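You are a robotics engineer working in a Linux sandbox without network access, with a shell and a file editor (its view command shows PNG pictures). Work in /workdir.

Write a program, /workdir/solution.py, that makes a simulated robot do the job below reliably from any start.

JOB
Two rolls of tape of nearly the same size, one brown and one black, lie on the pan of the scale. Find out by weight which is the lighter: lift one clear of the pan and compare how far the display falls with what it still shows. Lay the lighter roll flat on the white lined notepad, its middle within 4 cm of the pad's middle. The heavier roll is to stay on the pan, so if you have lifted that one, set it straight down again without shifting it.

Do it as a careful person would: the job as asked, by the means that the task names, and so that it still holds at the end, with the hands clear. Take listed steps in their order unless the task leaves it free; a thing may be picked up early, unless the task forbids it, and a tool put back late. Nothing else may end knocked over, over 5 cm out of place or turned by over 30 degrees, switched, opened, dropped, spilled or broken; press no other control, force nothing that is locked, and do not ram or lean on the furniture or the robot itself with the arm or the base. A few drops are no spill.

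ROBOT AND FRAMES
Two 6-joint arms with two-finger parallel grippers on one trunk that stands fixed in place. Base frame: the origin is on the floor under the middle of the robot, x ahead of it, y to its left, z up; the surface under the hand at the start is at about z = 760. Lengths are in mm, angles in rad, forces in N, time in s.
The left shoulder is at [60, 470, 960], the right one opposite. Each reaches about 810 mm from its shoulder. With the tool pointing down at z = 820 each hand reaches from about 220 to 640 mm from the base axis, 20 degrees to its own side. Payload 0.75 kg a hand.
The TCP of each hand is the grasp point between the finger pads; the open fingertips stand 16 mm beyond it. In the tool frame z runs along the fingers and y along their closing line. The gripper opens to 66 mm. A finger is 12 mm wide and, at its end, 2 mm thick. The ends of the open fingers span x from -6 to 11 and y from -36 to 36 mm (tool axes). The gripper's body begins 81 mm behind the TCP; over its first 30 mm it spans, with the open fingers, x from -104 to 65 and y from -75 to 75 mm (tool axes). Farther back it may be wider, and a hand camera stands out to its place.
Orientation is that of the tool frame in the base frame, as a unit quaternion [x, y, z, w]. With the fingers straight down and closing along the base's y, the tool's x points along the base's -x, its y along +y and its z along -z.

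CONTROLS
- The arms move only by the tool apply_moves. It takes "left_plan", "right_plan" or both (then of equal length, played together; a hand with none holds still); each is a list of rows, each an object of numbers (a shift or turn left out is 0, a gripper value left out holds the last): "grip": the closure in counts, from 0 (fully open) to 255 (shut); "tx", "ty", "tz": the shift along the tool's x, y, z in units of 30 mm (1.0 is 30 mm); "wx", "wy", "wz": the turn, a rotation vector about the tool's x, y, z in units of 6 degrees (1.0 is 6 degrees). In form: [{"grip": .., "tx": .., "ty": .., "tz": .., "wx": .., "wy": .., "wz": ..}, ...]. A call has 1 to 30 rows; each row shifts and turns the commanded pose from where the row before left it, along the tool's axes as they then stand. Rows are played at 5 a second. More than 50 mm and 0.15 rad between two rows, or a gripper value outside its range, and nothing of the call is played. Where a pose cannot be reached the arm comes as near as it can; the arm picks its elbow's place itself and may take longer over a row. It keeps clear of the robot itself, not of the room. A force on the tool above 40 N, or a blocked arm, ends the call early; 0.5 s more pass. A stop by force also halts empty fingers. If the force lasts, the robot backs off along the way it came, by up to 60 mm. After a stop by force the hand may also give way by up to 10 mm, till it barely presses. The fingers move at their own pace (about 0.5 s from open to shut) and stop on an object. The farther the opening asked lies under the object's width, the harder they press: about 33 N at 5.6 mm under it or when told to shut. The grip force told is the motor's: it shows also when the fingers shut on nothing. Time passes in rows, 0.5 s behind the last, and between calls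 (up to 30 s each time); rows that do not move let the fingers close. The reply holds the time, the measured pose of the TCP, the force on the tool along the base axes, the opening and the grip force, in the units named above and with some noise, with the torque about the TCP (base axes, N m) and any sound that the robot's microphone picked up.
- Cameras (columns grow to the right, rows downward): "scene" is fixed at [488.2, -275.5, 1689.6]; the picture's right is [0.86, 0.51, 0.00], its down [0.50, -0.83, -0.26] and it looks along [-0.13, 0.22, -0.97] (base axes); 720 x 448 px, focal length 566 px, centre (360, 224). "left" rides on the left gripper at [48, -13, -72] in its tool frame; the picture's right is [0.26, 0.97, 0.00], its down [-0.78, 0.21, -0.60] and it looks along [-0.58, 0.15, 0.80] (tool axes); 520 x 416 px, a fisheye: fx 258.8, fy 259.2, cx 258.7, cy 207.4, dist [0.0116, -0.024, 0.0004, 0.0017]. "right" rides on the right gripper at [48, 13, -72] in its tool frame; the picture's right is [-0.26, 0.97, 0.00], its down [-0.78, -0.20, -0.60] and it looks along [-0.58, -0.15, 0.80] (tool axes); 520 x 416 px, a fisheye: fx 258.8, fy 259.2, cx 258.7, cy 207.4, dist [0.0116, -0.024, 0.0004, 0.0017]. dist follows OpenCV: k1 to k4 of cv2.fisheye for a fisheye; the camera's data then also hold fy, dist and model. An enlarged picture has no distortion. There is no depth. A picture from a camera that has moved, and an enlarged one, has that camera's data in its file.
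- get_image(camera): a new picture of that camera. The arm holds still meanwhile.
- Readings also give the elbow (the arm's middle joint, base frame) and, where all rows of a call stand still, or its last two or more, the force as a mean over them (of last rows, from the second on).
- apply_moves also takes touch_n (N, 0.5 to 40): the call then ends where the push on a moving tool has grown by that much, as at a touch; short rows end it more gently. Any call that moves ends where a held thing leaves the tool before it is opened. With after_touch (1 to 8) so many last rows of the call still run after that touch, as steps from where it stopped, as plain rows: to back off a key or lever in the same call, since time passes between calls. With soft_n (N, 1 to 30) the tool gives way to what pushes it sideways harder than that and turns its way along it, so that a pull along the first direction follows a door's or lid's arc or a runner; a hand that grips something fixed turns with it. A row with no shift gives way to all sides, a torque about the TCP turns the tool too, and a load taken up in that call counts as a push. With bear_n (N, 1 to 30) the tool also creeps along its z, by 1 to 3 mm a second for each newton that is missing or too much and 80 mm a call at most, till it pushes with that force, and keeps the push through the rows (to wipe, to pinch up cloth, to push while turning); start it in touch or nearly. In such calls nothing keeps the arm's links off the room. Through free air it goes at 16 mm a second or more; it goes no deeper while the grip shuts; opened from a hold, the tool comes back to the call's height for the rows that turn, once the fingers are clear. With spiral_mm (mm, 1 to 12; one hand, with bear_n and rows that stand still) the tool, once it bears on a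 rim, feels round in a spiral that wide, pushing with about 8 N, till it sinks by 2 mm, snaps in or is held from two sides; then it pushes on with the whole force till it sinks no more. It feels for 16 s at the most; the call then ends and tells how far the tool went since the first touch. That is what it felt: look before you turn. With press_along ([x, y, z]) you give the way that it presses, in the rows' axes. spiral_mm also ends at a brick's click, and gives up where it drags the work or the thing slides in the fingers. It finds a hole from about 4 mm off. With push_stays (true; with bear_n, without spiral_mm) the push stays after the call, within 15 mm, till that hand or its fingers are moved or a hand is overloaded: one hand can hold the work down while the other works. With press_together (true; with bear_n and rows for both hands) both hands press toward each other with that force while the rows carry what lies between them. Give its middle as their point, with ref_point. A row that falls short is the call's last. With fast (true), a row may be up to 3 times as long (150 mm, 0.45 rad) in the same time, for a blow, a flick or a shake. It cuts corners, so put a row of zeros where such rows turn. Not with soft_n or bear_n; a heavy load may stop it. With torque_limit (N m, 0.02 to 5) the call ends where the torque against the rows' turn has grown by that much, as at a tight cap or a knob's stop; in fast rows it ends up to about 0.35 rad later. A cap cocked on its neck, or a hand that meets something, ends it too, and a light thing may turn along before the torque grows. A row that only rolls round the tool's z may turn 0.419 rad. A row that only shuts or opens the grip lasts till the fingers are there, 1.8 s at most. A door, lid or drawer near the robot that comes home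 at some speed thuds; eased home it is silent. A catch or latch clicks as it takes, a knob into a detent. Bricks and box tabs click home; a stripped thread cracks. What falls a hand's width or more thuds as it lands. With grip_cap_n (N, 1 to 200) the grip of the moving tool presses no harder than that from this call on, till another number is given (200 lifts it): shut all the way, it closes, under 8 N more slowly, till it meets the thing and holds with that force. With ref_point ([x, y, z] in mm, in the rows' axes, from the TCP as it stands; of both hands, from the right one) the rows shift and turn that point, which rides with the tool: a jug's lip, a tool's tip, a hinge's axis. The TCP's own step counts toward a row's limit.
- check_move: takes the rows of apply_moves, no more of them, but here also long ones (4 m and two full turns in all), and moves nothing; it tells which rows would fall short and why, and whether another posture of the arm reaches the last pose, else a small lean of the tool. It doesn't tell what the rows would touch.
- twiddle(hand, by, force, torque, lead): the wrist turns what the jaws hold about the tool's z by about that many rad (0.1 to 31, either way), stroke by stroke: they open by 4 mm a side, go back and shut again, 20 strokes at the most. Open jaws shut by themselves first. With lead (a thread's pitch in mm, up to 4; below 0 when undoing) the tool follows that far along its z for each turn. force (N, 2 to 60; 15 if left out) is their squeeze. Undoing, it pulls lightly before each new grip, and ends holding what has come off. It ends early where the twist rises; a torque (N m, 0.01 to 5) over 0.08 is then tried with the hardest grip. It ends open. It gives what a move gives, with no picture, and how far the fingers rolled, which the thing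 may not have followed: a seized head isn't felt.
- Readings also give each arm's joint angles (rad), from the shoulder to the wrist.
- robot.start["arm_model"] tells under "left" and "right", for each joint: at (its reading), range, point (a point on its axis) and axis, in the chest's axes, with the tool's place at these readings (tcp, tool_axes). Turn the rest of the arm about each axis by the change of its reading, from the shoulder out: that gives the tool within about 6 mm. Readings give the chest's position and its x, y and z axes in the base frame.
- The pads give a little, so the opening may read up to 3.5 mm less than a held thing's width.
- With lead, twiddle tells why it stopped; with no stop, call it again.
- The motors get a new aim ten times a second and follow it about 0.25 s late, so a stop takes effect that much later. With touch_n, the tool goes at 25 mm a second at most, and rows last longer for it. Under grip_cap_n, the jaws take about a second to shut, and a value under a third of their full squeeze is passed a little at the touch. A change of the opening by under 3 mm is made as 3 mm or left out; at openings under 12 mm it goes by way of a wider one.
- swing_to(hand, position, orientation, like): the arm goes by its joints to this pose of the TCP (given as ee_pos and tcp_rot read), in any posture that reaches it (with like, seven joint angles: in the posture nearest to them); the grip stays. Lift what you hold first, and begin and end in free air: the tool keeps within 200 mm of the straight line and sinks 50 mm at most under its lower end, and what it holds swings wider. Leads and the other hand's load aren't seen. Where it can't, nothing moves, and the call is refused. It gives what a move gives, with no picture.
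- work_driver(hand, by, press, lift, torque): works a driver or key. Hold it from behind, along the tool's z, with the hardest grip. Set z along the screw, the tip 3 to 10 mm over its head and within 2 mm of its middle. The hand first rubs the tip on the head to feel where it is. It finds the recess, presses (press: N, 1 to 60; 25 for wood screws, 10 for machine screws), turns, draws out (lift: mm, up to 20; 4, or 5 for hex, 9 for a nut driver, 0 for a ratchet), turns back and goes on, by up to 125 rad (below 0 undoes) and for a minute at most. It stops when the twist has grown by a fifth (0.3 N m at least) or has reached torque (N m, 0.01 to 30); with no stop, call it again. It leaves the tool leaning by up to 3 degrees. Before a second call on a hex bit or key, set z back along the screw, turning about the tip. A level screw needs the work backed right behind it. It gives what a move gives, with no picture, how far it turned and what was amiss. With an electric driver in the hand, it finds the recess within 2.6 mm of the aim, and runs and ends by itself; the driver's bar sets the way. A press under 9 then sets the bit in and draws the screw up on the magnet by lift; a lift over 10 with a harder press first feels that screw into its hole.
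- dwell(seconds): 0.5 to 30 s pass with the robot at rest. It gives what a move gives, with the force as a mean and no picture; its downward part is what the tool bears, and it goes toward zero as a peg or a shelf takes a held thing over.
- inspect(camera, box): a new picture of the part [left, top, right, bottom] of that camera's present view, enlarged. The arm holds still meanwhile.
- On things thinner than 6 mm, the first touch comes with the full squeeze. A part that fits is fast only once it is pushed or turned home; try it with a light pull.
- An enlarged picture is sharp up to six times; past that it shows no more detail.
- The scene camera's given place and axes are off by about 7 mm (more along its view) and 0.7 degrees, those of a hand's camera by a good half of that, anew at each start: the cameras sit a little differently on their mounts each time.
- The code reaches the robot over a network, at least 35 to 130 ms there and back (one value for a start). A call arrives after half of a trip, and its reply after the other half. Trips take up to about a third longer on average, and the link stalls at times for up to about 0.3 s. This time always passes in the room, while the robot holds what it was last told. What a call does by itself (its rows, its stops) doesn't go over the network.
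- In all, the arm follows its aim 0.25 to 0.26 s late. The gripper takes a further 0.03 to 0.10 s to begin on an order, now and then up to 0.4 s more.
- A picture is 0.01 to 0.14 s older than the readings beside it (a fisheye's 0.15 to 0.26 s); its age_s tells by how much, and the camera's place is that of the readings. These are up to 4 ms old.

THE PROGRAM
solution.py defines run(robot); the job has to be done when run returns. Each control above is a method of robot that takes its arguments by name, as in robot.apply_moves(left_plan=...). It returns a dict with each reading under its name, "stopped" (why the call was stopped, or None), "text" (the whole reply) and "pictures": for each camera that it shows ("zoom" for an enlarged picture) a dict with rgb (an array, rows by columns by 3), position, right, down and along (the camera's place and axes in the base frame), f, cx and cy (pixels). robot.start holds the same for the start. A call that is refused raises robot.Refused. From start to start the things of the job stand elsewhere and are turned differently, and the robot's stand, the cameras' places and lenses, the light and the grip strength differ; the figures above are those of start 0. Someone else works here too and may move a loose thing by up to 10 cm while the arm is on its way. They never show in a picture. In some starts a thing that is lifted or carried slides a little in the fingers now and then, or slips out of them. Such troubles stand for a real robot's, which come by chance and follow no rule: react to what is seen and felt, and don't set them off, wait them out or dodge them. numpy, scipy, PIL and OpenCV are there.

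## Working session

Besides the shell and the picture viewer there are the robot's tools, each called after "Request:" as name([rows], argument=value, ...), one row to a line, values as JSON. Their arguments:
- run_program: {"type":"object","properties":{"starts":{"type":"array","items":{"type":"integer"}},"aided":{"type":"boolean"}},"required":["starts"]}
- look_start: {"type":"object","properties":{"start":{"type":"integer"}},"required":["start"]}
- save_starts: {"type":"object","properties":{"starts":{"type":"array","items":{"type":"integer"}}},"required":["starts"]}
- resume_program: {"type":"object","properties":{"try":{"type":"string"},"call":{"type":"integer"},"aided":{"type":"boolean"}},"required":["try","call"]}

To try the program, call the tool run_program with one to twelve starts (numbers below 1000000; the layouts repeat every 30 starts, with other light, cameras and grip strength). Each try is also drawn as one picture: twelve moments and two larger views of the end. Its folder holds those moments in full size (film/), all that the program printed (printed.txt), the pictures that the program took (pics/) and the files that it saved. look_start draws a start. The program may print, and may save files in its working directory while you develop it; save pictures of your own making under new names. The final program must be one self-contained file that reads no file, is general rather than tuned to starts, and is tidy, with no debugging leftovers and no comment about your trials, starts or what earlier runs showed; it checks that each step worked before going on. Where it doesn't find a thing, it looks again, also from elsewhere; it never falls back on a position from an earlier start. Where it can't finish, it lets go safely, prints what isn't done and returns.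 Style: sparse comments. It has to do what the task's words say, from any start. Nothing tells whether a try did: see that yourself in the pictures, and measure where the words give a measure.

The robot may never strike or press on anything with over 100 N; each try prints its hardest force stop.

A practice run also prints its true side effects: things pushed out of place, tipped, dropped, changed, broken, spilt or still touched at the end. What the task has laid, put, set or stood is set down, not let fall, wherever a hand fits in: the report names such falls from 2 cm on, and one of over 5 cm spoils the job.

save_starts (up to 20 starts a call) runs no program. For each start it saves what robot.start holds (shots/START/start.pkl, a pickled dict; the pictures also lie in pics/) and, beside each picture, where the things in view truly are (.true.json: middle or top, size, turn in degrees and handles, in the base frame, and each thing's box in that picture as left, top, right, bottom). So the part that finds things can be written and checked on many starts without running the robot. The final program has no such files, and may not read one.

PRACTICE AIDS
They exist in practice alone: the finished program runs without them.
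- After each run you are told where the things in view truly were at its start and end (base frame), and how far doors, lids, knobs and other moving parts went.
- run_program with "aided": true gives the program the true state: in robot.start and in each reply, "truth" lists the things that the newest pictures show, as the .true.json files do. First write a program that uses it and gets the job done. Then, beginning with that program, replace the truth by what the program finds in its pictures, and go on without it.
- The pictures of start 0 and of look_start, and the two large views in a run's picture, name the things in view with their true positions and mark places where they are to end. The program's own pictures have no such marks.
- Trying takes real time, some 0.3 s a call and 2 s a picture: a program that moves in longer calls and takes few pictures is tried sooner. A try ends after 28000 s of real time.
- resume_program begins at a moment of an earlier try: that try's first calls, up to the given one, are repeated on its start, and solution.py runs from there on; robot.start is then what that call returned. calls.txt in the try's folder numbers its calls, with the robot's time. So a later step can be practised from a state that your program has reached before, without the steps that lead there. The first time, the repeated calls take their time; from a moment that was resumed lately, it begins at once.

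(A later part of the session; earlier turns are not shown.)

```bash
cd /workdir && cat solution.py | sed -n 1,420p
```

```text
"""Weigh two rolls of tape against each other and lay the lighter one on the notepad.

The right hand takes a roll by its wall; the left hand's camera reads the display.
Lengths are in mm, angles in rad. A roll's place is the middle of its top face.
"""
from collections import namedtuple
from copy import copy

import cv2
import numpy as np
from scipy.ndimage import maximum_filter
from scipy.spatial.transform import Rotation

UP = np.array([0.0, 0.0, 1.0])
PAD_Z, PAN_Z = 768.0, 865.0
FLOORS = (PAN_Z, PAD_Z - 4)
PAD_HALF, PAD_DRIFT = np.array([74.0, 52.5]), 160.0
ROLL_HEIGHT, BORE, CORE = 48.0, 38.0, 41.0
RADIUS = {"brown": 54.3, "black": 57.5}
OTHER = {"brown": "black", "black": "brown"}
BENCH = ((200.0, 760.0), (-700.0, 330.0))
SEARCH_SPOTS = np.array([(450, -300, 0), (450, 0, 0), (390, 150, 0), (390, -120, 0),
                         (450, -520, 0), (450, 220, 0)], float)
GRIP_DEPTH, GRIP_OPENING = 16.0, 50.0
TRIES = 8

# Corners of the scale's pan, sloping front, pole and display, from the middle of the rolls.
SCALE_BOXES = np.array([[(-100, -165, 0), (185, 165, PAN_Z)],
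                        [(-145, -165, 0), (-100, 165, 850)],
                        [(-190, -165, 0), (-145, 165, 825)],
                        [(130, -25, 0), (185, 25, 1070)],
                        [(125, -90, 1060), (190, 90, 1190)]])
DISPLAY = np.array([135.0, 0.0, 1125.0])
BASE_PLATE = ((-200, -700, 0), (185, 700, 840))

# The display's characters, 12 by 16 bits each.
FONT = {
    "0": "1f83fc7bef0ef0ff0ff0ff0ff0ff0ff0ff0f70e7de3fc1f8",
    "1": "1f03f0ff0ef08f00f00f00f00f00f00f00f00f00f8ffffff",
    "2": "1f87fcfbef0f60f00e01e03c0780f03e07c0780fffffffff",
    "3": "1f87fef9ef0e00e00e07e0f80fc01e00f607f0ffff7fe1fc",
    "4": "03c07c07c0fc1dc19c39c31c71ce1cfffffffff01c01c01c",
    "5": "ffeffef00f00f00f70ffcffef1f00f00f00ff0ffbe7fe1f8",
    "6": "1f83fc7de70ef00e00ffcffef9ff0ff07f0f70f7df3fe1f8",
    "7": "fffffffff00e01e01c0380780700f00e01e01e01e01c01c0",
    "8": "3f87fef9ef0ff0f70e7fe3fc7fef0ff0ff07f0ff9f7fe1fc",
    "9": "1f87fcfbef0ef0ff0ff0ff1f7ff3ff00f00f70e7be7fc3f8",
    "g": "3e77fff1ff0ff0fe07f07f0ff0f7ff3ff00700f78f7fe1f8",
}

Sighting = namedtuple("Sighting", "place axes support")
Hold = namedtuple("Hold", "hand grip yaw place")


class Unfinished(Exception):
    pass


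def unit(v):
    return v / (np.linalg.norm(v, axis=-1, keepdims=True) + 1e-9)


def turn(rotvec):
    return cv2.Rodrigues(np.asarray(rotvec, float))[0]


def rotvec(matrix):
    return Rotation.from_matrix(matrix).as_rotvec()


def heading(yaw):
    return np.array([np.cos(yaw), np.sin(yaw), 0.0])


def bearing(v):
    return np.arctan2(v[1], v[0])


def apart(a, b):
    return np.hypot(*(a - b)[:2])


def tool_axes(yaw, lean):
    """Fingers down, leaning by `lean` toward `yaw`, closing level and across it."""
    return turn(UP * yaw) @ turn([0, np.pi - lean, 0])


class View:
    """A picture with its camera; `marks` holds log brightness and warmth of colour."""

    def __init__(self, picture):
        self.data = picture
        self.position = np.array(picture["position"], float)
        self.axes = Rotation.from_matrix(
            np.array([picture[k] for k in ("right", "down", "along")]).T).as_matrix()
        self.fisheye = picture.get("model") == "fisheye"
        rgb = picture["rgb"].astype(np.float32)
        grey = rgb.mean(2)
        unclipped = rgb.max(2) < 250
        white = rgb[unclipped & (grey >= np.percentile(grey[unclipped], 75))].mean(0)
        self.white = np.percentile(grey, 90)
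        self.rgb = rgb * (white.mean() / white)
        warmth = 3 * (self.rgb[..., 0] - self.rgb[..., 2]) / (self.rgb.sum(2) + 60)
        self.marks = cv2.GaussianBlur(np.dstack([np.log(grey + 20), warmth]), (0, 0), 0.7)

    def project(self, points):
        x, y, z = np.moveaxis((points - self.position) @ self.axes, -1, 0)
        if self.fisheye:
            r = np.hypot(x, y) + 1e-9
            t = np.arctan2(r, z)
            gain = t * np.polyval([*self.data["dist"][::-1], 1], t * t) / r
            gain = np.where(t < 1.0, gain, 1e3)
        else:
            gain = 1 / np.maximum(z, 1e-3)
        return np.stack([self.data["cx"] + self.data["f"] * x * gain,
                         self.data["cy"] + self.data.get("fy", self.data["f"]) * y * gain], -1)

    def ray(self, pixel):
        xy = (np.asarray(pixel) - (self.data["cx"], self.data["cy"])) / self.data["f"]
        if self.fisheye:
            t = np.linspace(0, 1.3, 200)
            bent = t * np.polyval([*self.data["dist"][::-1], 1], t * t)
            xy = unit(xy) * np.tan(np.interp(np.linalg.norm(xy), bent, t))
        return self.axes @ unit(np.append(xy, 1))

    def inside(self, pixels):
        return ((pixels > 1) & (pixels < np.array(self.rgb.shape[1::-1]) - 2)).all(-1)

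    @staticmethod
    def sample(image, pixels):
        grid = np.clip(pixels, -1, 5000).astype(np.float32)
        return cv2.remap(image, grid, None, cv2.INTER_LINEAR, borderMode=cv2.BORDER_REPLICATE)


def fit_outline(view, outline, place, axes, spans, give):
    """Fit a thing's edges to the picture and return a Sighting.

    outline(place, axes) gives points, their tangents, the way inward and the change of
    the marks to expect that way. `spans` are the search widths in mm, wide to narrow;
    `give` is how far the height and the tilt may be expected to be off.
    """
    height, upright = place[2], axes[:, 2]
    for span in spans:
        points, tangents, inward, expected = outline(place, axes)
        pixels = view.project(points)
        normals = unit(view.project(points + tangents) - pixels)[:, ::-1] * (1, -1)
        normals *= np.sign(((view.project(points + inward) - pixels) * normals).sum(1))[:, None]
        per_mm = view.data["f"] / np.linalg.norm(place - view.position)
        reach = max(span * per_mm, 2.0)
        steps = np.linspace(-reach, reach, 41)
        line = pixels[:, None] + steps[:, None] * normals[:, None]
        across = max(1.0, 0.7 * per_mm) * normals[:, None]
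        change = view.sample(view.marks, line + across) - view.sample(view.marks, line - across)
        answer = (change * expected[:, None]).sum(2)
        peak = (answer == maximum_filter(answer, (1, 5))) & (np.abs(steps) < reach)
        answer = np.where(peak, np.clip(answer, 0, None), 0)
        best = (np.sqrt(answer) * np.exp(-0.5 * (steps / reach) ** 2)).argmax(1)
        strength = np.minimum(answer[np.arange(len(best)), best] / 0.12, 1) * view.inside(pixels)
        found = steps[best]

        def moved(delta):
            return place + delta[:3] + (points - place) @ turn(delta[3:]).T

        slopes = np.stack([((view.project(moved(d)) - pixels) * normals).sum(1) / d.sum()
                           for d in np.diag([0.1] * 3 + [1e-3] * 3)], 1)
        slopes = np.clip(slopes, -1e3, 1e3)
        firmness = np.array([1 / 60, 1 / 60, 1 / give[0], 1 / give[1], 1 / give[1], 3])
        offset = np.r_[0, 0, height - place[2], np.cross(axes[:, 2], upright)[:2], 0]
        delta = np.zeros(6)
        for width in np.geomspace(reach, max(0.8, reach / 5), 6):
            weights = strength / (1 + ((found - slopes @ delta) / width) ** 2) ** 2 / width ** 2 / 6
            delta = np.linalg.solve(slopes.T * weights @ slopes + np.diag(firmness ** 2),
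                                    slopes.T * weights @ found + firmness ** 2 * offset)
        place, axes = place + delta[:3], turn(delta[3:]) @ axes
    close = np.abs(found - slopes @ delta) < max(1.0, 1.2 * per_mm)
    return Sighting(place, axes, float((strength * close).mean()))


def glare(view, marks):
    """How much these marks look like glossy tape that mirrors a lamp to the far camera."""
    bright = np.clip((marks[..., 0] - np.log(view.white + 20) + 0.25) / 0.1, 0, 1)
    return bright * np.clip((0.35 - marks[..., 1]) / 0.15, 0, 1) * (not view.fisheye)


def roll_outline(view, name):
    radius, eye = RADIUS[name], view.position
    body = (0, 1) if name == "brown" else (-1, 0)

    def outline(place, axes):
        up = axes[:, 2]
        above = (eye - place) @ up
        aside = eye - place - above * up
        front, reach = unit(aside), np.linalg.norm(aside)
        left = np.cross(up, front)
        angle = np.arange(48)[:, None] * np.pi / 24
        out = np.cos(angle) * front + np.sin(angle) * left
        along = np.cross(up, out)
        near = np.cos(angle[:, 0]) * reach > radius
        depth = ROLL_HEIGHT / max(above, 1)
        floor_behind = np.linalg.norm(BORE * out + (BORE * out - aside) * depth, axis=1) < BORE
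        foot_seen = np.linalg.norm(BORE * out + aside * depth, axis=1) < (BORE - 2) * (1 + depth)
        face = view.sample(view.marks, view.project(place + out * (CORE + radius) / 2)[None])[0]
        white = (glare(view, face) > 0.5) & (name == "brown")
        circles = [(radius, 0, ~near & ~white, body), (radius, ROLL_HEIGHT, near, body),
                   (CORE, 0, ~white, (1, -1) if name == "brown" else (1, 0)),
                   (CORE, 0, white, (-1, 1)),
                   (BORE, 0, floor_behind, (0, -1)), (BORE, 0, ~floor_behind, (-1, 0)),
                   (BORE, ROLL_HEIGHT, foot_seen, (0, -1))]
        parts = [(place + r * out[k] - drop * up, along[k], -out[k], np.tile(e, (k.sum(), 1)))
                 for r, drop, k, e in circles]
        if reach > 1.5 * radius:
            drops = np.linspace(6, ROLL_HEIGHT - 6, 5)[:, None]
            for side in (-1, 1):
                limb = radius / reach * front + side * np.sqrt(1 - (radius / reach) ** 2) * left
                parts.append((place + radius * limb - drops * up,
                              *(np.tile(v, (5, 1)) for v in (up, -limb, body))))
        return [np.concatenate(column) for column in zip(*parts)]

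    return outline


def tape_colour(view, name):
    """How much each pixel looks like that tape, from 0 to 1."""
    red, green, blue = np.moveaxis(cv2.blur(view.rgb, (3, 3)), -1, 0)
    if name == "black":
        dark = np.clip((0.62 - green / view.white) / 0.15, 0, 1)
        return dark * np.clip((0.4 - np.abs(view.marks[..., 1])) / 0.2, 0, 1)
    hue = (green - blue) / np.maximum(red - blue, 1)
    orange = np.clip((0.21 - np.abs(hue - 0.5)) / 0.08, 0, 1)
    warm = np.clip((view.marks[..., 1] - 0.15) / 0.35, 0, 1)
    return np.maximum(orange * warm, 0.5 * glare(view, view.marks))


def grid_peaks(score, count):
    rows, columns = np.nonzero((score == maximum_filter(score, 5)) & (score > 0))
    order = np.argsort(-score[rows, columns])[:count]
    return zip(rows[order], columns[order])


def search_grid(near, within, z, pitch):
    limits = BENCH if near is None else [(c - within, c + within) for c in near[:2]]
    x, y = np.meshgrid(*(np.arange(a, b, pitch) for a, b in limits))
    return np.dstack([x, y, np.full_like(x, z)])


def roll_verdict(view, name, sighting, colour):
    """The sighting if its top has the tape's colour and its edges are there, else None."""
    ring = np.array([heading(a) for a in np.arange(32) * np.pi / 16]) @ sighting.axes.T
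    pixels = view.project(sighting.place + ring * (CORE + RADIUS[name]) / 2)
    share = (view.sample(colour, pixels[None])[0] * view.inside(pixels)).mean()
    return sighting if share > 0.3 and sighting.support > 0.4 else None


def find_roll(view, name, floor, near=None, within=140):
    """Look for a roll lying flat on a surface at height `floor`."""
    colour = tape_colour(view, name).astype(np.float32)
    grid = search_grid(near, within, floor + ROLL_HEIGHT, 5.0)
    centres = grid.reshape(-1, 1, 3)
    out = np.array([heading(a) for a in np.arange(20) * np.pi / 10])
    radius = RADIUS[name]
    near_side = ((view.position - centres) * out).sum(2) > radius

    def look(image, r, drop=0.0):
        pixels = view.project(centres + r * out - np.multiply.outer(drop, UP))
        return view.sample(image, pixels), view.inside(pixels)

    top, seen = look(colour, (CORE + radius) / 2)
    face = look(view.marks, (CORE + radius) / 2)[0]
    around = look(view.marks, radius + 8, near_side * ROLL_HEIGHT)[0]
    hole = look(view.marks, BORE - 4)[0]
    if name == "brown":
        warmer_core = np.maximum(look(view.marks, BORE + 1)[0], hole)[..., 1] - face[..., 1]
        outer = np.maximum((face - around)[..., 1], glare(view, face) * warmer_core)
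        inner = np.maximum(np.abs(hole - face).sum(2), glare(view, face) * warmer_core)
    else:
        outer, inner = (around - face)[..., 0], (hole - face).sum(2)
    score = (seen * (0.3 + top) * np.clip(outer / 0.4, 0, 1)).mean(1) \
        * (seen * (0.3 + top) * np.clip(inner / 0.4, 0, 1)).mean(1)
    give = (25, 0.09) if view.fisheye else (8, 0.012)
    outline = roll_outline(view, name)
    fits = [fit_outline(view, outline, grid[k], np.eye(3), (12, 9, 6, 4, 3, 2, 2), give)
            for k in grid_peaks(score.reshape(grid.shape[:2]), 5)]
    fits = [f for f in fits if roll_verdict(view, name, f, colour)]
    return max(fits, key=lambda f: f.support, default=None)


def find_flat_roll(view, name, floors=FLOORS):
    """Look all over the bench for a roll lying flat at one of these heights."""
    fits = [find_roll(view, name, floor) for floor in floors]
    return max((f for f in fits if f and f.support > 0.52), key=lambda f: f.support, default=None)


def find_held_roll(view, name, due):
    """Fit a roll in the fingers, at the place where it is due or below it."""
    outline = roll_outline(view, name)
    fits = [fit_outline(view, outline, due - drop * UP, np.eye(3), (6, 5, 4, 3, 2, 2), (10, 0.12))
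            for drop in range(0, 40, 8)]
    return max(fits, key=lambda f: f.support)


def find_standing_roll(view, name):
    """Look from above for a roll on its tread: its left face's middle and its axes, or None."""
    pitch, radius = 2.0, RADIUS[name]
    grid = search_grid(None, 0, PAD_Z + 1.3 * radius, pitch)
    tape = view.sample(tape_colour(view, name), view.project(grid)) > 0.55
    tape = cv2.morphologyEx(tape.astype(np.uint8), cv2.MORPH_CLOSE, np.ones((11, 11)))
    for blob in cv2.findContours(tape, cv2.RETR_EXTERNAL, cv2.CHAIN_APPROX_SIMPLE)[0]:
        corners = grid[0, 0, :2] + pitch * cv2.boxPoints(cv2.minAreaRect(blob))
        across, along = sorted(np.diff(corners[:3], axis=0), key=np.linalg.norm)
        if abs(np.linalg.norm(along) - 2 * radius) < 16 and 30 < np.linalg.norm(across) < 80:
            normal = heading(bearing(across) % np.pi)
            face = np.append(corners.mean(0) + across * np.sign(across[1]) / 2, PAD_Z - 7 + radius)
            return face, np.c_[np.cross(normal, UP), -UP, normal]
    return None


def pad_border(per_side):
    """Points on the pad's four sides in its own plane, and the way inward at each."""
    spread = np.linspace(-0.92, 0.92, per_side)[:, None]
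    points, inward = [], []
    for out in np.array([[1, 0], [0, 1], [-1, 0], [0, -1]]):
        points.append((out + spread * out[::-1]) * PAD_HALF)
        inward.append(np.tile(-out, (per_side, 1)))
    return np.concatenate(points), np.concatenate(inward)


def in_sight(view, points, roll):
    """Which of the points are not hidden by a roll at that place."""
    if roll is None:
        return np.ones(points.shape[:-1], bool)
    gaps = []
    for z in roll[2] - np.linspace(0, ROLL_HEIGHT, 4):
        share = (z - points[..., 2:]) / (view.position[2] - PAD_Z)
        passing = points + share * (view.position - points)
        gaps.append(np.linalg.norm((passing - roll)[..., :2], axis=-1))
    return np.min(gaps, axis=0) > max(RADIUS.values()) + 2


def pad_outline(view, roll):
    def outline(place, axes):
        points, inward = (v @ axes[:, :2].T for v in pad_border(24))
        expected = np.outer(in_sight(view, place + points, roll), (4, 0))
        return place + points, np.cross(axes[:, 2], inward), inward, expected

    return outline


def pad_verdict(view, sighting, roll):
    """The share of the pad's free edges that show, or 0 if its face is not white."""
    place, flat = sighting.place, sighting.axes[:, :2].T
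    free = in_sight(view, place + pad_border(24)[0] @ flat, roll).mean()
    face = np.dstack(np.meshgrid(*(np.linspace(-0.88, 0.88, 16) * h for h in PAD_HALF)))
    face = place + face @ flat
    pixels = view.project(face[in_sight(view, face, roll)][None])
    if free < 0.4 or pixels.size < 20:
        return 0.0
    light, warmth = np.moveaxis(view.sample(view.marks, pixels), -1, 0)
    white = max(np.percentile(light, 85), np.log(0.85 * view.white + 20))
    shade = 0.25 if roll is None else 0.55
    paper = (light > white - shade) & (np.abs(warmth) < 0.25) & view.inside(pixels)
    return sighting.support / free if paper.mean() > 0.5 else 0.0


def pad_guesses(view, near, roll, z):
    """Places and axes at which a bright rectangle of the pad's size may lie."""
    pitch, margin = 3.0, 32
    grid = search_grid(near, PAD_DRIFT + pitch * margin, z, pitch)
    pixels = view.project(grid)
    light = cv2.GaussianBlur(view.sample(view.marks, pixels)[..., 0], (0, 0), 0.7)
    bright = view.inside(pixels) * np.clip((light - np.log(view.white + 20) + 0.35) / 0.15, 0, 1)
    bright, hidden = bright.astype(np.float32), ~in_sight(view, grid, roll)
    points, inward = pad_border(16)
    yaws = np.arange(0, np.pi, np.pi / 45)

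    def shifted(image, by):
        return cv2.warpAffine(image, np.c_[np.eye(2), -by], image.shape[::-1],
                              borderMode=cv2.BORDER_REPLICATE)

    def side_score(side, way):
        step = shifted(light, way) - shifted(light, -way)
        edge = np.clip(step / 0.04, 0, 1) * shifted(bright, way)
        edge[hidden] = 0.5
        kernel = np.zeros((2 * margin + 1,) * 2, np.float32)
        np.add.at(kernel, tuple(np.round(side[:, ::-1] + margin).astype(int).T), 1 / 16)
        along_side = cv2.filter2D(edge, -1, kernel, borderType=cv2.BORDER_CONSTANT)
        return np.sqrt(np.abs(along_side) + 0.05)

    flats = [turn(UP * yaw)[:2, :2].T for yaw in yaws]
    scores = np.array([sum(map(side_score, np.split(points @ flat / pitch, 4),
                               1.3 * inward[::16] @ flat)) for flat in flats])
    return [(grid[k], turn(UP * yaws[scores[:, k[0], k[1]].argmax()]))
            for k in grid_peaks(scores.max(0), 12)]


def by_whiteness(view):
    """A copy of the view whose marks set paper off from a pale table, also near clipping."""
    view = copy(view)
    lowest = cv2.GaussianBlur(view.data["rgb"].min(2).astype(np.float32), (0, 0), 0.7)
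    light = np.log(lowest + 20) + 0.006 * np.clip(lowest - 235, 0, 20)
    warmth = view.marks[..., 1]
    view.marks = np.dstack([light + 0.3 * np.clip(warmth, -0.15, 0.05), warmth])
    return view


def find_pad(view, near=None, axes=None, roll=None):
    """Look for the notepad, round the pose it was last seen in if any; `roll` may hide a part."""
    give = (20, 0.06) if view.fisheye else (8, 0.012)
    least = 0.85 if view.fisheye else 0.7 if roll is None else 0.8
    heights = PAD_Z + np.array([-20, 0, 20] if view.fisheye else [0])
    edges = by_whiteness(view) if view.fisheye else view

    def fit(pose, spans, credit=0.0):
        found = fit_outline(edges, pad_outline(view, roll), *pose, spans, give)
        return found._replace(support=pad_verdict(view, found, roll) + credit)

    fits = [fit(guess, (10, 7, 5, 3, 3)) for z in heights
            for guess in pad_guesses(edges, near, roll, z)]
    if near is not None:
        fits = [f for f in fits if apart(f.place, near) < PAD_DRIFT]
        fits.append(fit((near, axes), (5, 3, 3), 0.1))
```

Request:
run_program(starts=[3020,3021,3022,3023,3024,3025,3026,3027,3028,3029])

```text
start 3020: the program ran to its end; ended at 80 s after 58 calls; force stops 0; side effects: none; picture: runs/036_start3020/film.png
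truly, at the start (base frame, mm): brown parcel tape middle [490.0, -377.0, 889.0], turned -90.0 degrees; dispatch pad middle [326.0, -98.0, 764.0], turned -113.0 degrees; duct tape middle [490.0, -537.0, 889.0], turned -90.0 degrees; black divider board middle [472.0, 397.0, 835.0], turned -112.0 degrees; parcel scale tare button middle [346.0, -517.0, 824.0], slid to -0.0 (shut 0.0, open 2.0); parcel scale middle [490.0, -457.0, 970.0], turned -90.0 degrees; yellow parcel tape middle [336.0, 434.0, 784.0], turned -90.0 degrees; mat grip pack middle [470.0, 434.0, 776.0], turned -93.0 degrees; white ballpoint pen middle [383.0, 491.0, 766.0], turned -93.0 degrees; mat grip pack middle [471.0, 390.0, 776.0], turned -93.0 degrees; black grip box middle [497.0, 367.0, 797.0], turned -93.0 degrees; mat grip pack middle [461.0, 346.0, 776.0], turned -93.0 degrees; amber parcel tape middle [318.0, 329.0, 782.0], turned -90.0 degrees; white ballpoint pen middle [533.0, 472.0, 766.0], turned -91.0 degrees; mat grip pack middle [463.0, 301.0, 776.0], turned -93.0 degrees; mat grip pack middle [459.0, 301.0, 768.0], turned -93.0 degrees
truly, at the end (base frame, mm): brown parcel tape middle [327.0, -99.0, 792.0], turned 3.0 degrees; dispatch pad middle [326.0, -98.0, 764.0], turned -113.0 degrees; parcel scale tare button middle [346.0, -517.0, 824.0], slid to -0.0 (shut 0.0, open 2.0); duct tape middle [490.0, -537.0, 889.0], turned -90.0 degrees; yellow parcel tape middle [336.0, 434.0, 784.0], turned -90.0 degrees; parcel scale middle [490.0, -457.0, 970.0], turned -90.0 degrees; black divider board middle [472.0, 397.0, 835.0], turned -112.0 degrees; amber parcel tape middle [318.0, 329.0, 782.0], turned -90.0 degrees; mat grip pack middle [471.0, 390.0, 776.0], turned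 -93.0 degrees; mat grip pack middle [461.0, 346.0, 776.0], turned -93.0 degrees; black grip box middle [497.0, 367.0, 797.0], turned -93.0 degrees; mat grip pack middle [463.0, 301.0, 776.0], turned -93.0 degrees
truly, parts that move: parcel scale tare button slides from 0 (shut) to 2 (open) mm: -0 at the start, -0 to -0 on the way, -0 at the end; stapler arm turns from 0 (shut) to 9 (open) degrees: -0 at the start, -0 to -0 on the way, -0 at the end; top drawer unit drawer slides from 0 (shut) to 455 (open) mm: 0 at the start, 0 to 0 on the way, 0 at the end
The brown roll weighs 200 g, the black one 240 g.
The brown roll lies 13 mm from the notepad's middle.
The black roll lies on the pan.

start 3021: the program ran to its end; ended at 58 s after 49 calls; force stops 0; side effects: none; picture: runs/036_start3021/film.png
truly, at the start (base frame, mm): brown parcel tape middle [490.0, -112.0, 889.0], turned -90.0 degrees; dispatch pad middle [323.0, 54.0, 764.0], turned -76.0 degrees; parcel scale tare button middle [346.0, -252.0, 824.0], slid to -0.0 (shut 0.0, open 2.0); duct tape middle [490.0, -272.0, 889.0], turned -90.0 degrees; parcel scale middle [490.0, -192.0, 970.0], turned -90.0 degrees; amber parcel tape middle [318.0, 329.0, 782.0], turned -90.0 degrees; shipping label middle [505.0, 115.0, 761.0], its own corners [[464.0, 52.0, 761.0], [540.0, 48.0, 761.0], [546.0, 178.0, 761.0], [470.0, 182.0, 761.0]], 100% lying open; mat grip pack middle [463.0, 301.0, 776.0], turned -93.0 degrees; mat grip pack middle [461.0, 346.0, 776.0], turned -93.0 degrees; black divider board middle [472.0, 397.0, 835.0], turned -112.0 degrees; mat grip pack middle [469.0, 345.0, 768.0], turned -93.0 degrees; yellow parcel tape middle [336.0, 434.0, 784.0], turned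 -90.0 degrees
truly, at the end (base frame, mm): brown parcel tape middle [320.0, 55.0, 792.0], turned -82.0 degrees; dispatch pad middle [324.0, 56.0, 764.0], turned -75.0 degrees; yellow parcel tape middle [336.0, 434.0, 784.0], turned -90.0 degrees; black divider board middle [472.0, 397.0, 835.0], turned -112.0 degrees; amber parcel tape middle [318.0, 329.0, 782.0], turned -90.0 degrees; mat grip pack middle [471.0, 390.0, 776.0], turned -93.0 degrees; parcel scale tare button middle [346.0, -252.0, 824.0], slid to -0.0 (shut 0.0, open 2.0); duct tape middle [490.0, -272.0, 889.0], turned -90.0 degrees; mat grip pack middle [461.0, 346.0, 776.0], turned -93.0 degrees; black grip box middle [497.0, 367.0, 797.0], turned -93.0 degrees; mat grip pack middle [469.0, 345.0, 768.0], turned -93.0 degrees; mat grip pack middle [463.0, 301.0, 776.0], turned -93.0 degrees
truly, parts that move: parcel scale tare button slides from 0 (shut) to 2 (open) mm: -0 at the start, -0 to -0 on the way, -0 at the end
The brown roll weighs 200 g, the black one 240 g.
The brown roll lies 6 mm from the notepad's middle.
The black roll lies on the pan.

start 3022: the program ran to its end; ended at 62 s after 46 calls; force stops 0; side effects: none; picture: runs/036_start3022/film.png
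truly, at the start (base frame, mm): brown parcel tape middle [490.0, -64.0, 889.0], turned -90.0 degrees; dispatch pad middle [360.0, 146.0, 764.0], turned -90.0 degrees; amber parcel tape middle [318.0, 329.0, 782.0], turned -90.0 degrees; mat grip pack middle [463.0, 301.0, 776.0], turned -93.0 degrees; black divider board middle [472.0, 397.0, 835.0], turned -112.0 degrees; mat grip pack middle [461.0, 346.0, 776.0], turned -93.0 degrees; shipping label middle [505.0, 115.0, 761.0], its own corners [[464.0, 52.0, 761.0], [540.0, 48.0, 761.0], [546.0, 178.0, 761.0], [470.0, 182.0, 761.0]], 100% lying open; mat grip pack middle [469.0, 345.0, 768.0], turned -93.0 degrees; yellow parcel tape middle [336.0, 434.0, 784.0], turned -90.0 degrees; black grip box middle [497.0, 367.0, 797.0], turned -93.0 degrees; mat grip pack middle [471.0, 390.0, 776.0], turned -93.0 degrees; orange crayon marker middle [559.0, 356.0, 774.0], turned 177.0 degrees; parcel scale middle [490.0, -144.0, 970.0], turned -90.0 degrees
truly, at the end (base frame, mm): brown parcel tape middle [359.0, 151.0, 792.0], turned -63.0 degrees; dispatch pad middle [360.0, 146.0, 764.0], turned -90.0 degrees; yellow parcel tape middle [336.0, 434.0, 784.0], turned -90.0 degrees; black divider board middle [472.0, 397.0, 835.0], turned -112.0 degrees; amber parcel tape middle [318.0, 329.0, 782.0], turned -90.0 degrees; mat grip pack middle [471.0, 390.0, 776.0], turned -93.0 degrees; mat grip pack middle [467.0, 390.0, 768.0], turned -93.0 degrees; mat grip pack middle [461.0, 346.0, 776.0], turned -93.0 degrees; black grip box middle [497.0, 367.0, 797.0], turned -93.0 degrees; mat grip pack middle [469.0, 345.0, 768.0], turned -93.0 degrees; mat grip pack middle [463.0, 301.0, 776.0], turned -93.0 degrees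; mat grip pack middle [459.0, 301.0, 768.0], turned -93.0 degrees; duct tape middle [490.0, -224.0, 889.0], turned -90.0 degrees; parcel scale tare button middle [346.0, -204.0, 824.0], slid to -0.0 (shut 0.0, open 2.0); orange crayon marker middle [559.0, 356.0, 774.0], turned 177.0 degrees
truly, parts that move: parcel scale tare button slides from 0 (shut) to 2 (open) mm: -0 at the start, -0 to -0 on the way, -0 at the end
The brown roll weighs 200 g, the black one 240 g.
The brown roll lies 2 mm from the notepad's middle.
The black roll lies on the pan.

start 3023: the program ran to its end; ended at 55 s after 43 calls; force stops 0; side effects: none; picture: runs/036_start3023/film.png
truly, at the start (base frame, mm): brown parcel tape middle [540.0, -76.0, 889.0], turned -90.0 degrees; dispatch pad middle [410.0, 134.0, 764.0], turned -90.0 degrees; parcel scale tare button middle [396.0, -216.0, 824.0], slid to -0.0 (shut 0.0, open 2.0); duct tape middle [540.0, -236.0, 889.0], turned -90.0 degrees; parcel scale middle [540.0, -156.0, 970.0], turned -90.0 degrees; amber parcel tape middle [368.0, 329.0, 782.0], turned -90.0 degrees; mat grip pack middle [513.0, 301.0, 776.0], turned -93.0 degrees; mat grip pack middle [509.0, 301.0, 768.0], turned -93.0 degrees; black divider board middle [522.0, 397.0, 835.0], turned -112.0 degrees; yellow parcel tape middle [386.0, 434.0, 784.0], turned -90.0 degrees; mat grip pack middle [511.0, 346.0, 776.0], turned -93.0 degrees; shipping label middle [555.0, 115.0, 761.0], its own corners [[514.0, 52.0, 761.0], [590.0, 48.0, 761.0], [596.0, 178.0, 761.0], [520.0, 182.0, 761.0]], 100% lying open; black grip box middle [547.0, 367.0, 797.0], turned -93.0 degrees; mat grip pack middle [521.0, 390.0, 776.0], turned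 -93.0 degrees; mat grip pack middle [520.0, 434.0, 776.0], turned -93.0 degrees
truly, at the end (base frame, mm): brown parcel tape middle [414.0, 133.0, 792.0], turned -65.0 degrees; dispatch pad middle [410.0, 134.0, 764.0], turned -90.0 degrees; yellow parcel tape middle [386.0, 434.0, 784.0], turned -90.0 degrees; black divider board middle [522.0, 397.0, 835.0], turned -112.0 degrees; amber parcel tape middle [368.0, 329.0, 782.0], turned -90.0 degrees; mat grip pack middle [521.0, 390.0, 776.0], turned -93.0 degrees; mat grip pack middle [517.0, 390.0, 768.0], turned -93.0 degrees; mat grip pack middle [511.0, 346.0, 776.0], turned -93.0 degrees; parcel scale tare button middle [396.0, -216.0, 824.0], slid to -0.0 (shut 0.0, open 2.0); black grip box middle [547.0, 367.0, 797.0], turned -93.0 degrees; mat grip pack middle [519.0, 345.0, 768.0], turned -93.0 degrees
truly, parts that move: parcel scale tare button slides from 0 (shut) to 2 (open) mm: -0 at the start, -0 to -0 on the way, -0 at the end; top drawer unit drawer slides from 0 (shut) to 455 (open) mm: 0 at the start, 0 to 0 on the way, 0 at the end
The brown roll weighs 200 g, the black one 240 g.
The brown roll lies 5 mm from the notepad's middle.
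The black roll lies on the pan.

start 3024: the program ran to its end; ended at 121 s after 92 calls; force stops 0; side effects: none; picture: runs/036_start3024/film.png
truly, at the start (base frame, mm): brown parcel tape middle [440.0, -158.0, 889.0], turned -90.0 degrees; dispatch pad middle [256.0, 60.0, 764.0], turned -170.0 degrees; duct tape middle [440.0, -318.0, 889.0], turned -90.0 degrees; parcel scale tare button middle [296.0, -298.0, 824.0], slid to -0.0 (shut 0.0, open 2.0); parcel scale middle [440.0, -238.0, 970.0], turned -90.0 degrees; shipping label middle [455.0, 115.0, 761.0], its own corners [[414.0, 52.0, 761.0], [490.0, 48.0, 761.0], [496.0, 178.0, 761.0], [420.0, 182.0, 761.0]], 100% lying open; amber parcel tape middle [268.0, 329.0, 782.0], turned -90.0 degrees; mat grip pack middle [413.0, 301.0, 776.0], turned -93.0 degrees; mat grip pack middle [411.0, 346.0, 776.0], turned -93.0 degrees; black divider board middle [422.0, 397.0, 835.0], turned -111.0 degrees; mat grip pack middle [419.0, 345.0, 768.0], turned -93.0 degrees; black grip box middle [447.0, 367.0, 797.0], turned -93.0 degrees
truly, at the end (base frame, mm): brown parcel tape middle [263.0, 70.0, 792.0], turned -41.0 degrees; dispatch pad middle [256.0, 60.0, 764.0], turned -170.0 degrees; yellow parcel tape middle [286.0, 434.0, 784.0], turned -90.0 degrees; white ballpoint pen middle [332.0, 491.0, 766.0], turned -93.0 degrees; black divider board middle [422.0, 397.0, 835.0], turned -111.0 degrees; duct tape middle [440.0, -318.0, 889.0], turned -90.0 degrees; parcel scale tare button middle [296.0, -298.0, 824.0], slid to -0.0 (shut 0.0, open 2.0); mat grip pack middle [421.0, 390.0, 776.0], turned -93.0 degrees; amber parcel tape middle [268.0, 329.0, 782.0],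 turned -90.0 degrees; black grip box middle [447.0, 367.0, 797.0], turned -93.0 degrees; mat grip pack middle [411.0, 346.0, 776.0], turned -93.0 degrees; mat grip pack middle [419.0, 345.0, 768.0], turned -93.0 degrees; mat grip pack middle [413.0, 301.0, 776.0], turned -93.0 degrees; orange crayon marker middle [509.0, 356.0, 774.0], turned 177.0 degrees; small white box middle [577.0, 443.0, 774.0], turned -94.0 degrees; parcel scale middle [440.0, -238.0, 970.0], turned -90.0 degrees
truly, parts that move: parcel scale tare button slides from 0 (shut) to 2 (open) mm: -0 at the start, -0 to -0 on the way, -0 at the end; top drawer unit drawer slides from 0 (shut) to 455 (open) mm: 0 at the start, 0 to 0 on the way, 0 at the end
The brown roll weighs 200 g, the black one 240 g.
The brown roll lies 13 mm from the notepad's middle.
The black roll lies on the pan.

start 3025: the program ran to its end; ended at 60 s after 46 calls; force stops 0; side effects: none; picture: runs/036_start3025/film.png
truly, at the start (base frame, mm): brown parcel tape middle [490.0, -292.0, 889.0], turned -90.0 degrees; dispatch pad middle [367.0, 56.0, 764.0], turned 108.0 degrees; duct tape middle [490.0, -452.0, 889.0], turned -90.0 degrees; parcel scale middle [490.0, -372.0, 970.0], turned -90.0 degrees; parcel scale tare button middle [346.0, -432.0, 824.0], slid to -0.0 (shut 0.0, open 2.0); shipping label middle [505.0, 115.0, 761.0], its own corners [[464.0, 52.0, 761.0], [540.0, 48.0, 761.0], [546.0, 178.0, 761.0], [470.0, 182.0, 761.0]], 100% lying open; amber parcel tape middle [318.0, 329.0, 782.0], turned -90.0 degrees; mat grip pack middle [463.0, 301.0, 776.0], turned -93.0 degrees
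truly, at the end (base frame, mm): brown parcel tape middle [356.0, 57.0, 792.0], turned -61.0 degrees; dispatch pad middle [367.0, 56.0, 764.0], turned 108.0 degrees; parcel scale tare button middle [346.0, -432.0, 824.0], slid to -0.0 (shut 0.0, open 2.0); duct tape middle [490.0, -452.0, 889.0], turned -90.0 degrees; amber parcel tape middle [318.0, 329.0, 782.0], turned -90.0 degrees; parcel scale middle [490.0, -372.0, 970.0], turned -90.0 degrees; black grip box middle [497.0, 367.0, 797.0], turned -93.0 degrees; mat grip pack middle [463.0, 301.0, 776.0], turned -93.0 degrees
truly, parts that move: parcel scale tare button slides from 0 (shut) to 2 (open) mm: -0 at the start, -0 to -0 on the way, -0 at the end
The brown roll weighs 200 g, the black one 240 g.
The brown roll lies 12 mm from the notepad's middle.
The black roll lies on the pan.

start 3026: the program ran to its end; ended at 78 s after 65 calls; force stops 0; side effects: none; picture: runs/036_start3026/film.png
truly, at the start (base frame, mm): brown parcel tape middle [490.0, -298.0, 889.0], turned -90.0 degrees; dispatch pad middle [414.0, -87.0, 764.0], turned -78.0 degrees; parcel scale tare button middle [346.0, -438.0, 824.0], slid to -0.0 (shut 0.0, open 2.0); duct tape middle [490.0, -458.0, 889.0], turned -90.0 degrees; shipping label middle [505.0, 115.0, 761.0], its own corners [[464.0, 52.0, 761.0], [540.0, 48.0, 761.0], [546.0, 178.0, 761.0], [470.0, 182.0, 761.0]], 100% lying open; parcel scale middle [490.0, -378.0, 970.0], turned -90.0 degrees; amber parcel tape middle [318.0, 329.0, 782.0], turned -90.0 degrees
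truly, at the end (base frame, mm): brown parcel tape middle [413.0, -90.0, 792.0], turned -65.0 degrees; dispatch pad middle [414.0, -87.0, 764.0], turned -78.0 degrees; parcel scale tare button middle [346.0, -438.0, 824.0], slid to -0.0 (shut 0.0, open 2.0); duct tape middle [490.0, -458.0, 889.0], turned -90.0 degrees; parcel scale middle [490.0, -378.0, 970.0], turned -90.0 degrees; amber parcel tape middle [318.0, 329.0, 782.0], turned -90.0 degrees; black grip box middle [497.0, 367.0, 797.0], turned -93.0 degrees; mat grip pack middle [463.0, 301.0, 776.0], turned -93.0 degrees
truly, parts that move: parcel scale tare button slides from 0 (shut) to 2 (open) mm: -0 at the start, -0 to -0 on the way, -0 at the end
The brown roll weighs 200 g, the black one 240 g.
The brown roll lies 4 mm from the notepad's middle.
The black roll lies on the pan.

start 3027: the program ran to its end; ended at 85 s after 60 calls; force stops 0; side effects: none; picture: runs/036_start3027/film.png
truly, at the start (base frame, mm): brown parcel tape middle [490.0, -53.0, 889.0], turned -90.0 degrees; dispatch pad middle [360.0, 157.0, 764.0], turned -90.0 degrees; parcel scale tare button middle [346.0, -193.0, 824.0], slid to -0.0 (shut 0.0, open 2.0); duct tape middle [490.0, -213.0, 889.0], turned -90.0 degrees; parcel scale middle [490.0, -133.0, 970.0], turned -90.0 degrees; amber parcel tape middle [318.0, 329.0, 782.0], turned -90.0 degrees; shipping label middle [505.0, 115.0, 761.0], its own corners [[464.0, 52.0, 761.0], [540.0, 48.0, 761.0], [546.0, 178.0, 761.0], [470.0, 182.0, 761.0]], 100% lying open; mat grip pack middle [463.0, 301.0, 776.0], turned -93.0 degrees; black divider board middle [472.0, 397.0, 835.0], turned -112.0 degrees; mat grip pack middle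 [461.0, 346.0, 776.0], turned -93.0 degrees; mat grip pack middle [469.0, 345.0, 768.0], turned -93.0 degrees; yellow parcel tape middle [336.0, 434.0, 784.0], turned -90.0 degrees
truly, at the end (base frame, mm): brown parcel tape middle [364.0, 165.0, 792.0], turned -69.0 degrees; dispatch pad middle [360.0, 157.0, 764.0], turned -90.0 degrees; yellow parcel tape middle [336.0, 434.0, 784.0], turned -90.0 degrees; black divider board middle [472.0, 397.0, 835.0], turned -112.0 degrees; amber parcel tape middle [318.0, 329.0, 782.0], turned -90.0 degrees; mat grip pack middle [471.0, 390.0, 776.0], turned -93.0 degrees; mat grip pack middle [467.0, 390.0, 768.0], turned -93.0 degrees; mat grip pack middle [461.0, 346.0, 776.0], turned -93.0 degrees; black grip box middle [497.0, 367.0, 797.0], turned -93.0 degrees; mat grip pack middle [469.0, 345.0, 768.0], turned -93.0 degrees; mat grip pack middle [463.0, 301.0, 776.0], turned -93.0 degrees; duct tape middle [490.0, -213.0, 889.0], turned -90.0 degrees
truly, parts that move: parcel scale tare button slides from 0 (shut) to 2 (open) mm: -0 at the start, -0 to -0 on the way, -0 at the end
The brown roll weighs 200 g, the black one 240 g.
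The brown roll lies 12 mm from the notepad's middle.
The black roll lies on the pan.

start 3028: the program ran to its end; ended at 69 s after 50 calls; force stops 0; side effects: none; picture: runs/036_start3028/film.png
truly, at the start (base frame, mm): brown parcel tape middle [440.0, -127.0, 889.0], turned -90.0 degrees; dispatch pad middle [314.0, 55.0, 764.0], turned 91.0 degrees; parcel scale tare button middle [296.0, -267.0, 824.0], slid to -0.0 (shut 0.0, open 2.0); duct tape middle [440.0, -287.0, 889.0], turned -90.0 degrees; parcel scale middle [440.0, -207.0, 970.0], turned -90.0 degrees; shipping label middle [455.0, 115.0, 761.0], its own corners [[414.0, 52.0, 761.0], [490.0, 48.0, 761.0], [496.0, 178.0, 761.0], [420.0, 182.0, 761.0]], 100% lying open; amber parcel tape middle [268.0, 329.0, 782.0], turned -90.0 degrees; mat grip pack middle [413.0, 301.0, 776.0], turned -93.0 degrees; mat grip pack middle [411.0, 346.0, 776.0], turned -93.0 degrees; black divider board middle [422.0, 397.0, 835.0], turned -111.0 degrees; black grip box middle [447.0, 367.0, 797.0], turned -93.0 degrees; mat grip pack middle [421.0, 390.0, 776.0], turned -93.0 degrees
truly, at the end (base frame, mm): brown parcel tape middle [312.0, 49.0, 792.0], turned -68.0 degrees; dispatch pad middle [314.0, 55.0, 764.0], turned 91.0 degrees; yellow parcel tape middle [286.0, 434.0, 784.0], turned -90.0 degrees; black divider board middle [422.0, 397.0, 835.0], turned -111.0 degrees; duct tape middle [440.0, -287.0, 889.0], turned -90.0 degrees; amber parcel tape middle [268.0, 329.0, 782.0], turned -90.0 degrees; parcel scale tare button middle [296.0, -267.0, 824.0], slid to -0.0 (shut 0.0, open 2.0); black grip box middle [447.0, 367.0, 797.0], turned -93.0 degrees; mat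 grip pack middle [411.0, 346.0, 776.0], turned -93.0 degrees; mat grip pack middle [419.0, 345.0, 768.0], turned -93.0 degrees; mat grip pack middle [413.0, 301.0, 776.0], turned -93.0 degrees; orange crayon marker middle [509.0, 356.0, 774.0], turned 177.0 degrees; parcel scale middle [440.0, -207.0, 970.0], turned -90.0 degrees
truly, parts that move: parcel scale tare button slides from 0 (shut) to 2 (open) mm: -0 at the start, -0 to -0 on the way, -0 at the end
The brown roll weighs 200 g, the black one 240 g.
The brown roll lies 7 mm from the notepad's middle.
The black roll lies on the pan.

start 3029: the program ran to its end; ended at 56 s after 46 calls; force stops 0; side effects: none; picture: runs/036_start3029/film.png
truly, at the start (base frame, mm): brown parcel tape middle [440.0, -338.0, 889.0], turned -90.0 degrees; dispatch pad middle [327.0, -24.0, 764.0], turned 13.0 degrees; duct tape middle [440.0, -498.0, 889.0], turned -90.0 degrees; parcel scale middle [440.0, -418.0, 970.0], turned -90.0 degrees; black divider board middle [422.0, 347.0, 835.0], turned -111.0 degrees; parcel scale tare button middle [296.0, -478.0, 824.0], slid to -0.0 (shut 0.0, open 2.0); mat grip pack middle [419.0, 385.0, 776.0], turned -93.0 degrees; white ballpoint pen middle [332.0, 441.0, 766.0], turned -93.0 degrees; yellow parcel tape middle [286.0, 384.0, 784.0], turned -90.0 degrees; white ballpoint pen middle [482.0, 423.0, 766.0], turned -91.0 degrees; mat grip pack middle [421.0, 340.0, 776.0], turned -93.0 degrees; mat grip pack middle [417.0, 340.0, 768.0], turned -93.0 degrees; black grip box middle [447.0, 317.0, 797.0], turned -93.0 degrees; mat grip pack middle [411.0, 296.0, 776.0], turned -93.0 degrees; mat grip pack middle [419.0, 295.0, 768.0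], turned -93.0 degrees; small white box middle [577.0, 393.0, 774.0], turned -94.0 degrees
truly, at the end (base frame, mm): brown parcel tape middle [318.0, -26.0, 792.0], turned -18.0 degrees; dispatch pad middle [327.0, -24.0, 764.0], turned 12.0 degrees; duct tape middle [440.0, -498.0, 889.0], turned -90.0 degrees; parcel scale tare button middle [296.0, -478.0, 824.0], slid to -0.0 (shut 0.0, open 2.0); parcel scale middle [440.0, -418.0, 970.0], turned -90.0 degrees; white ballpoint pen middle [332.0, 441.0, 766.0], turned -93.0 degrees; yellow parcel tape middle [286.0, 384.0, 784.0], turned -90.0 degrees; black divider board middle [422.0, 347.0, 835.0], turned -111.0 degrees; mat grip pack middle [421.0, 340.0, 776.0], turned -93.0 degrees; mat grip pack middle [417.0, 340.0, 768.0], turned -93.0 degrees; amber parcel tape middle [268.0, 279.0, 782.0], turned -90.0 degrees; black grip box middle [447.0, 317.0, 797.0], turned -93.0 degrees; mat grip pack middle [411.0, 296.0, 776.0], turned -93.0 degrees; grey doormat middle [518.0, 757.0, 775.0], its own corners [[134.0, 1051.0, 730.0], [130.0, 533.0, 731.0], [913.0, 476.0, 778.0], [929.0, 961.0, 778.0]], 100% lying open; mat grip pack middle [419.0, 295.0, 768.0], turned -93.0 degrees; grey doormat middle [527.0, 753.0, 770.0], its own corners [[140.0, 1048.0, 729.0], [135.0, 530.0, 729.0], [919.0, 475.0, 773.0], [936.0, 960.0, 773.0]], 100% lying open
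truly, parts that move: parcel scale tare button slides from 0 (shut) to 2 (open) mm: -0 at the start, -0 to -0 on the way, -0 at the end
The brown roll weighs 200 g, the black one 240 g.
The brown roll lies 10 mm from the notepad's middle.
The black roll lies on the pan.
```

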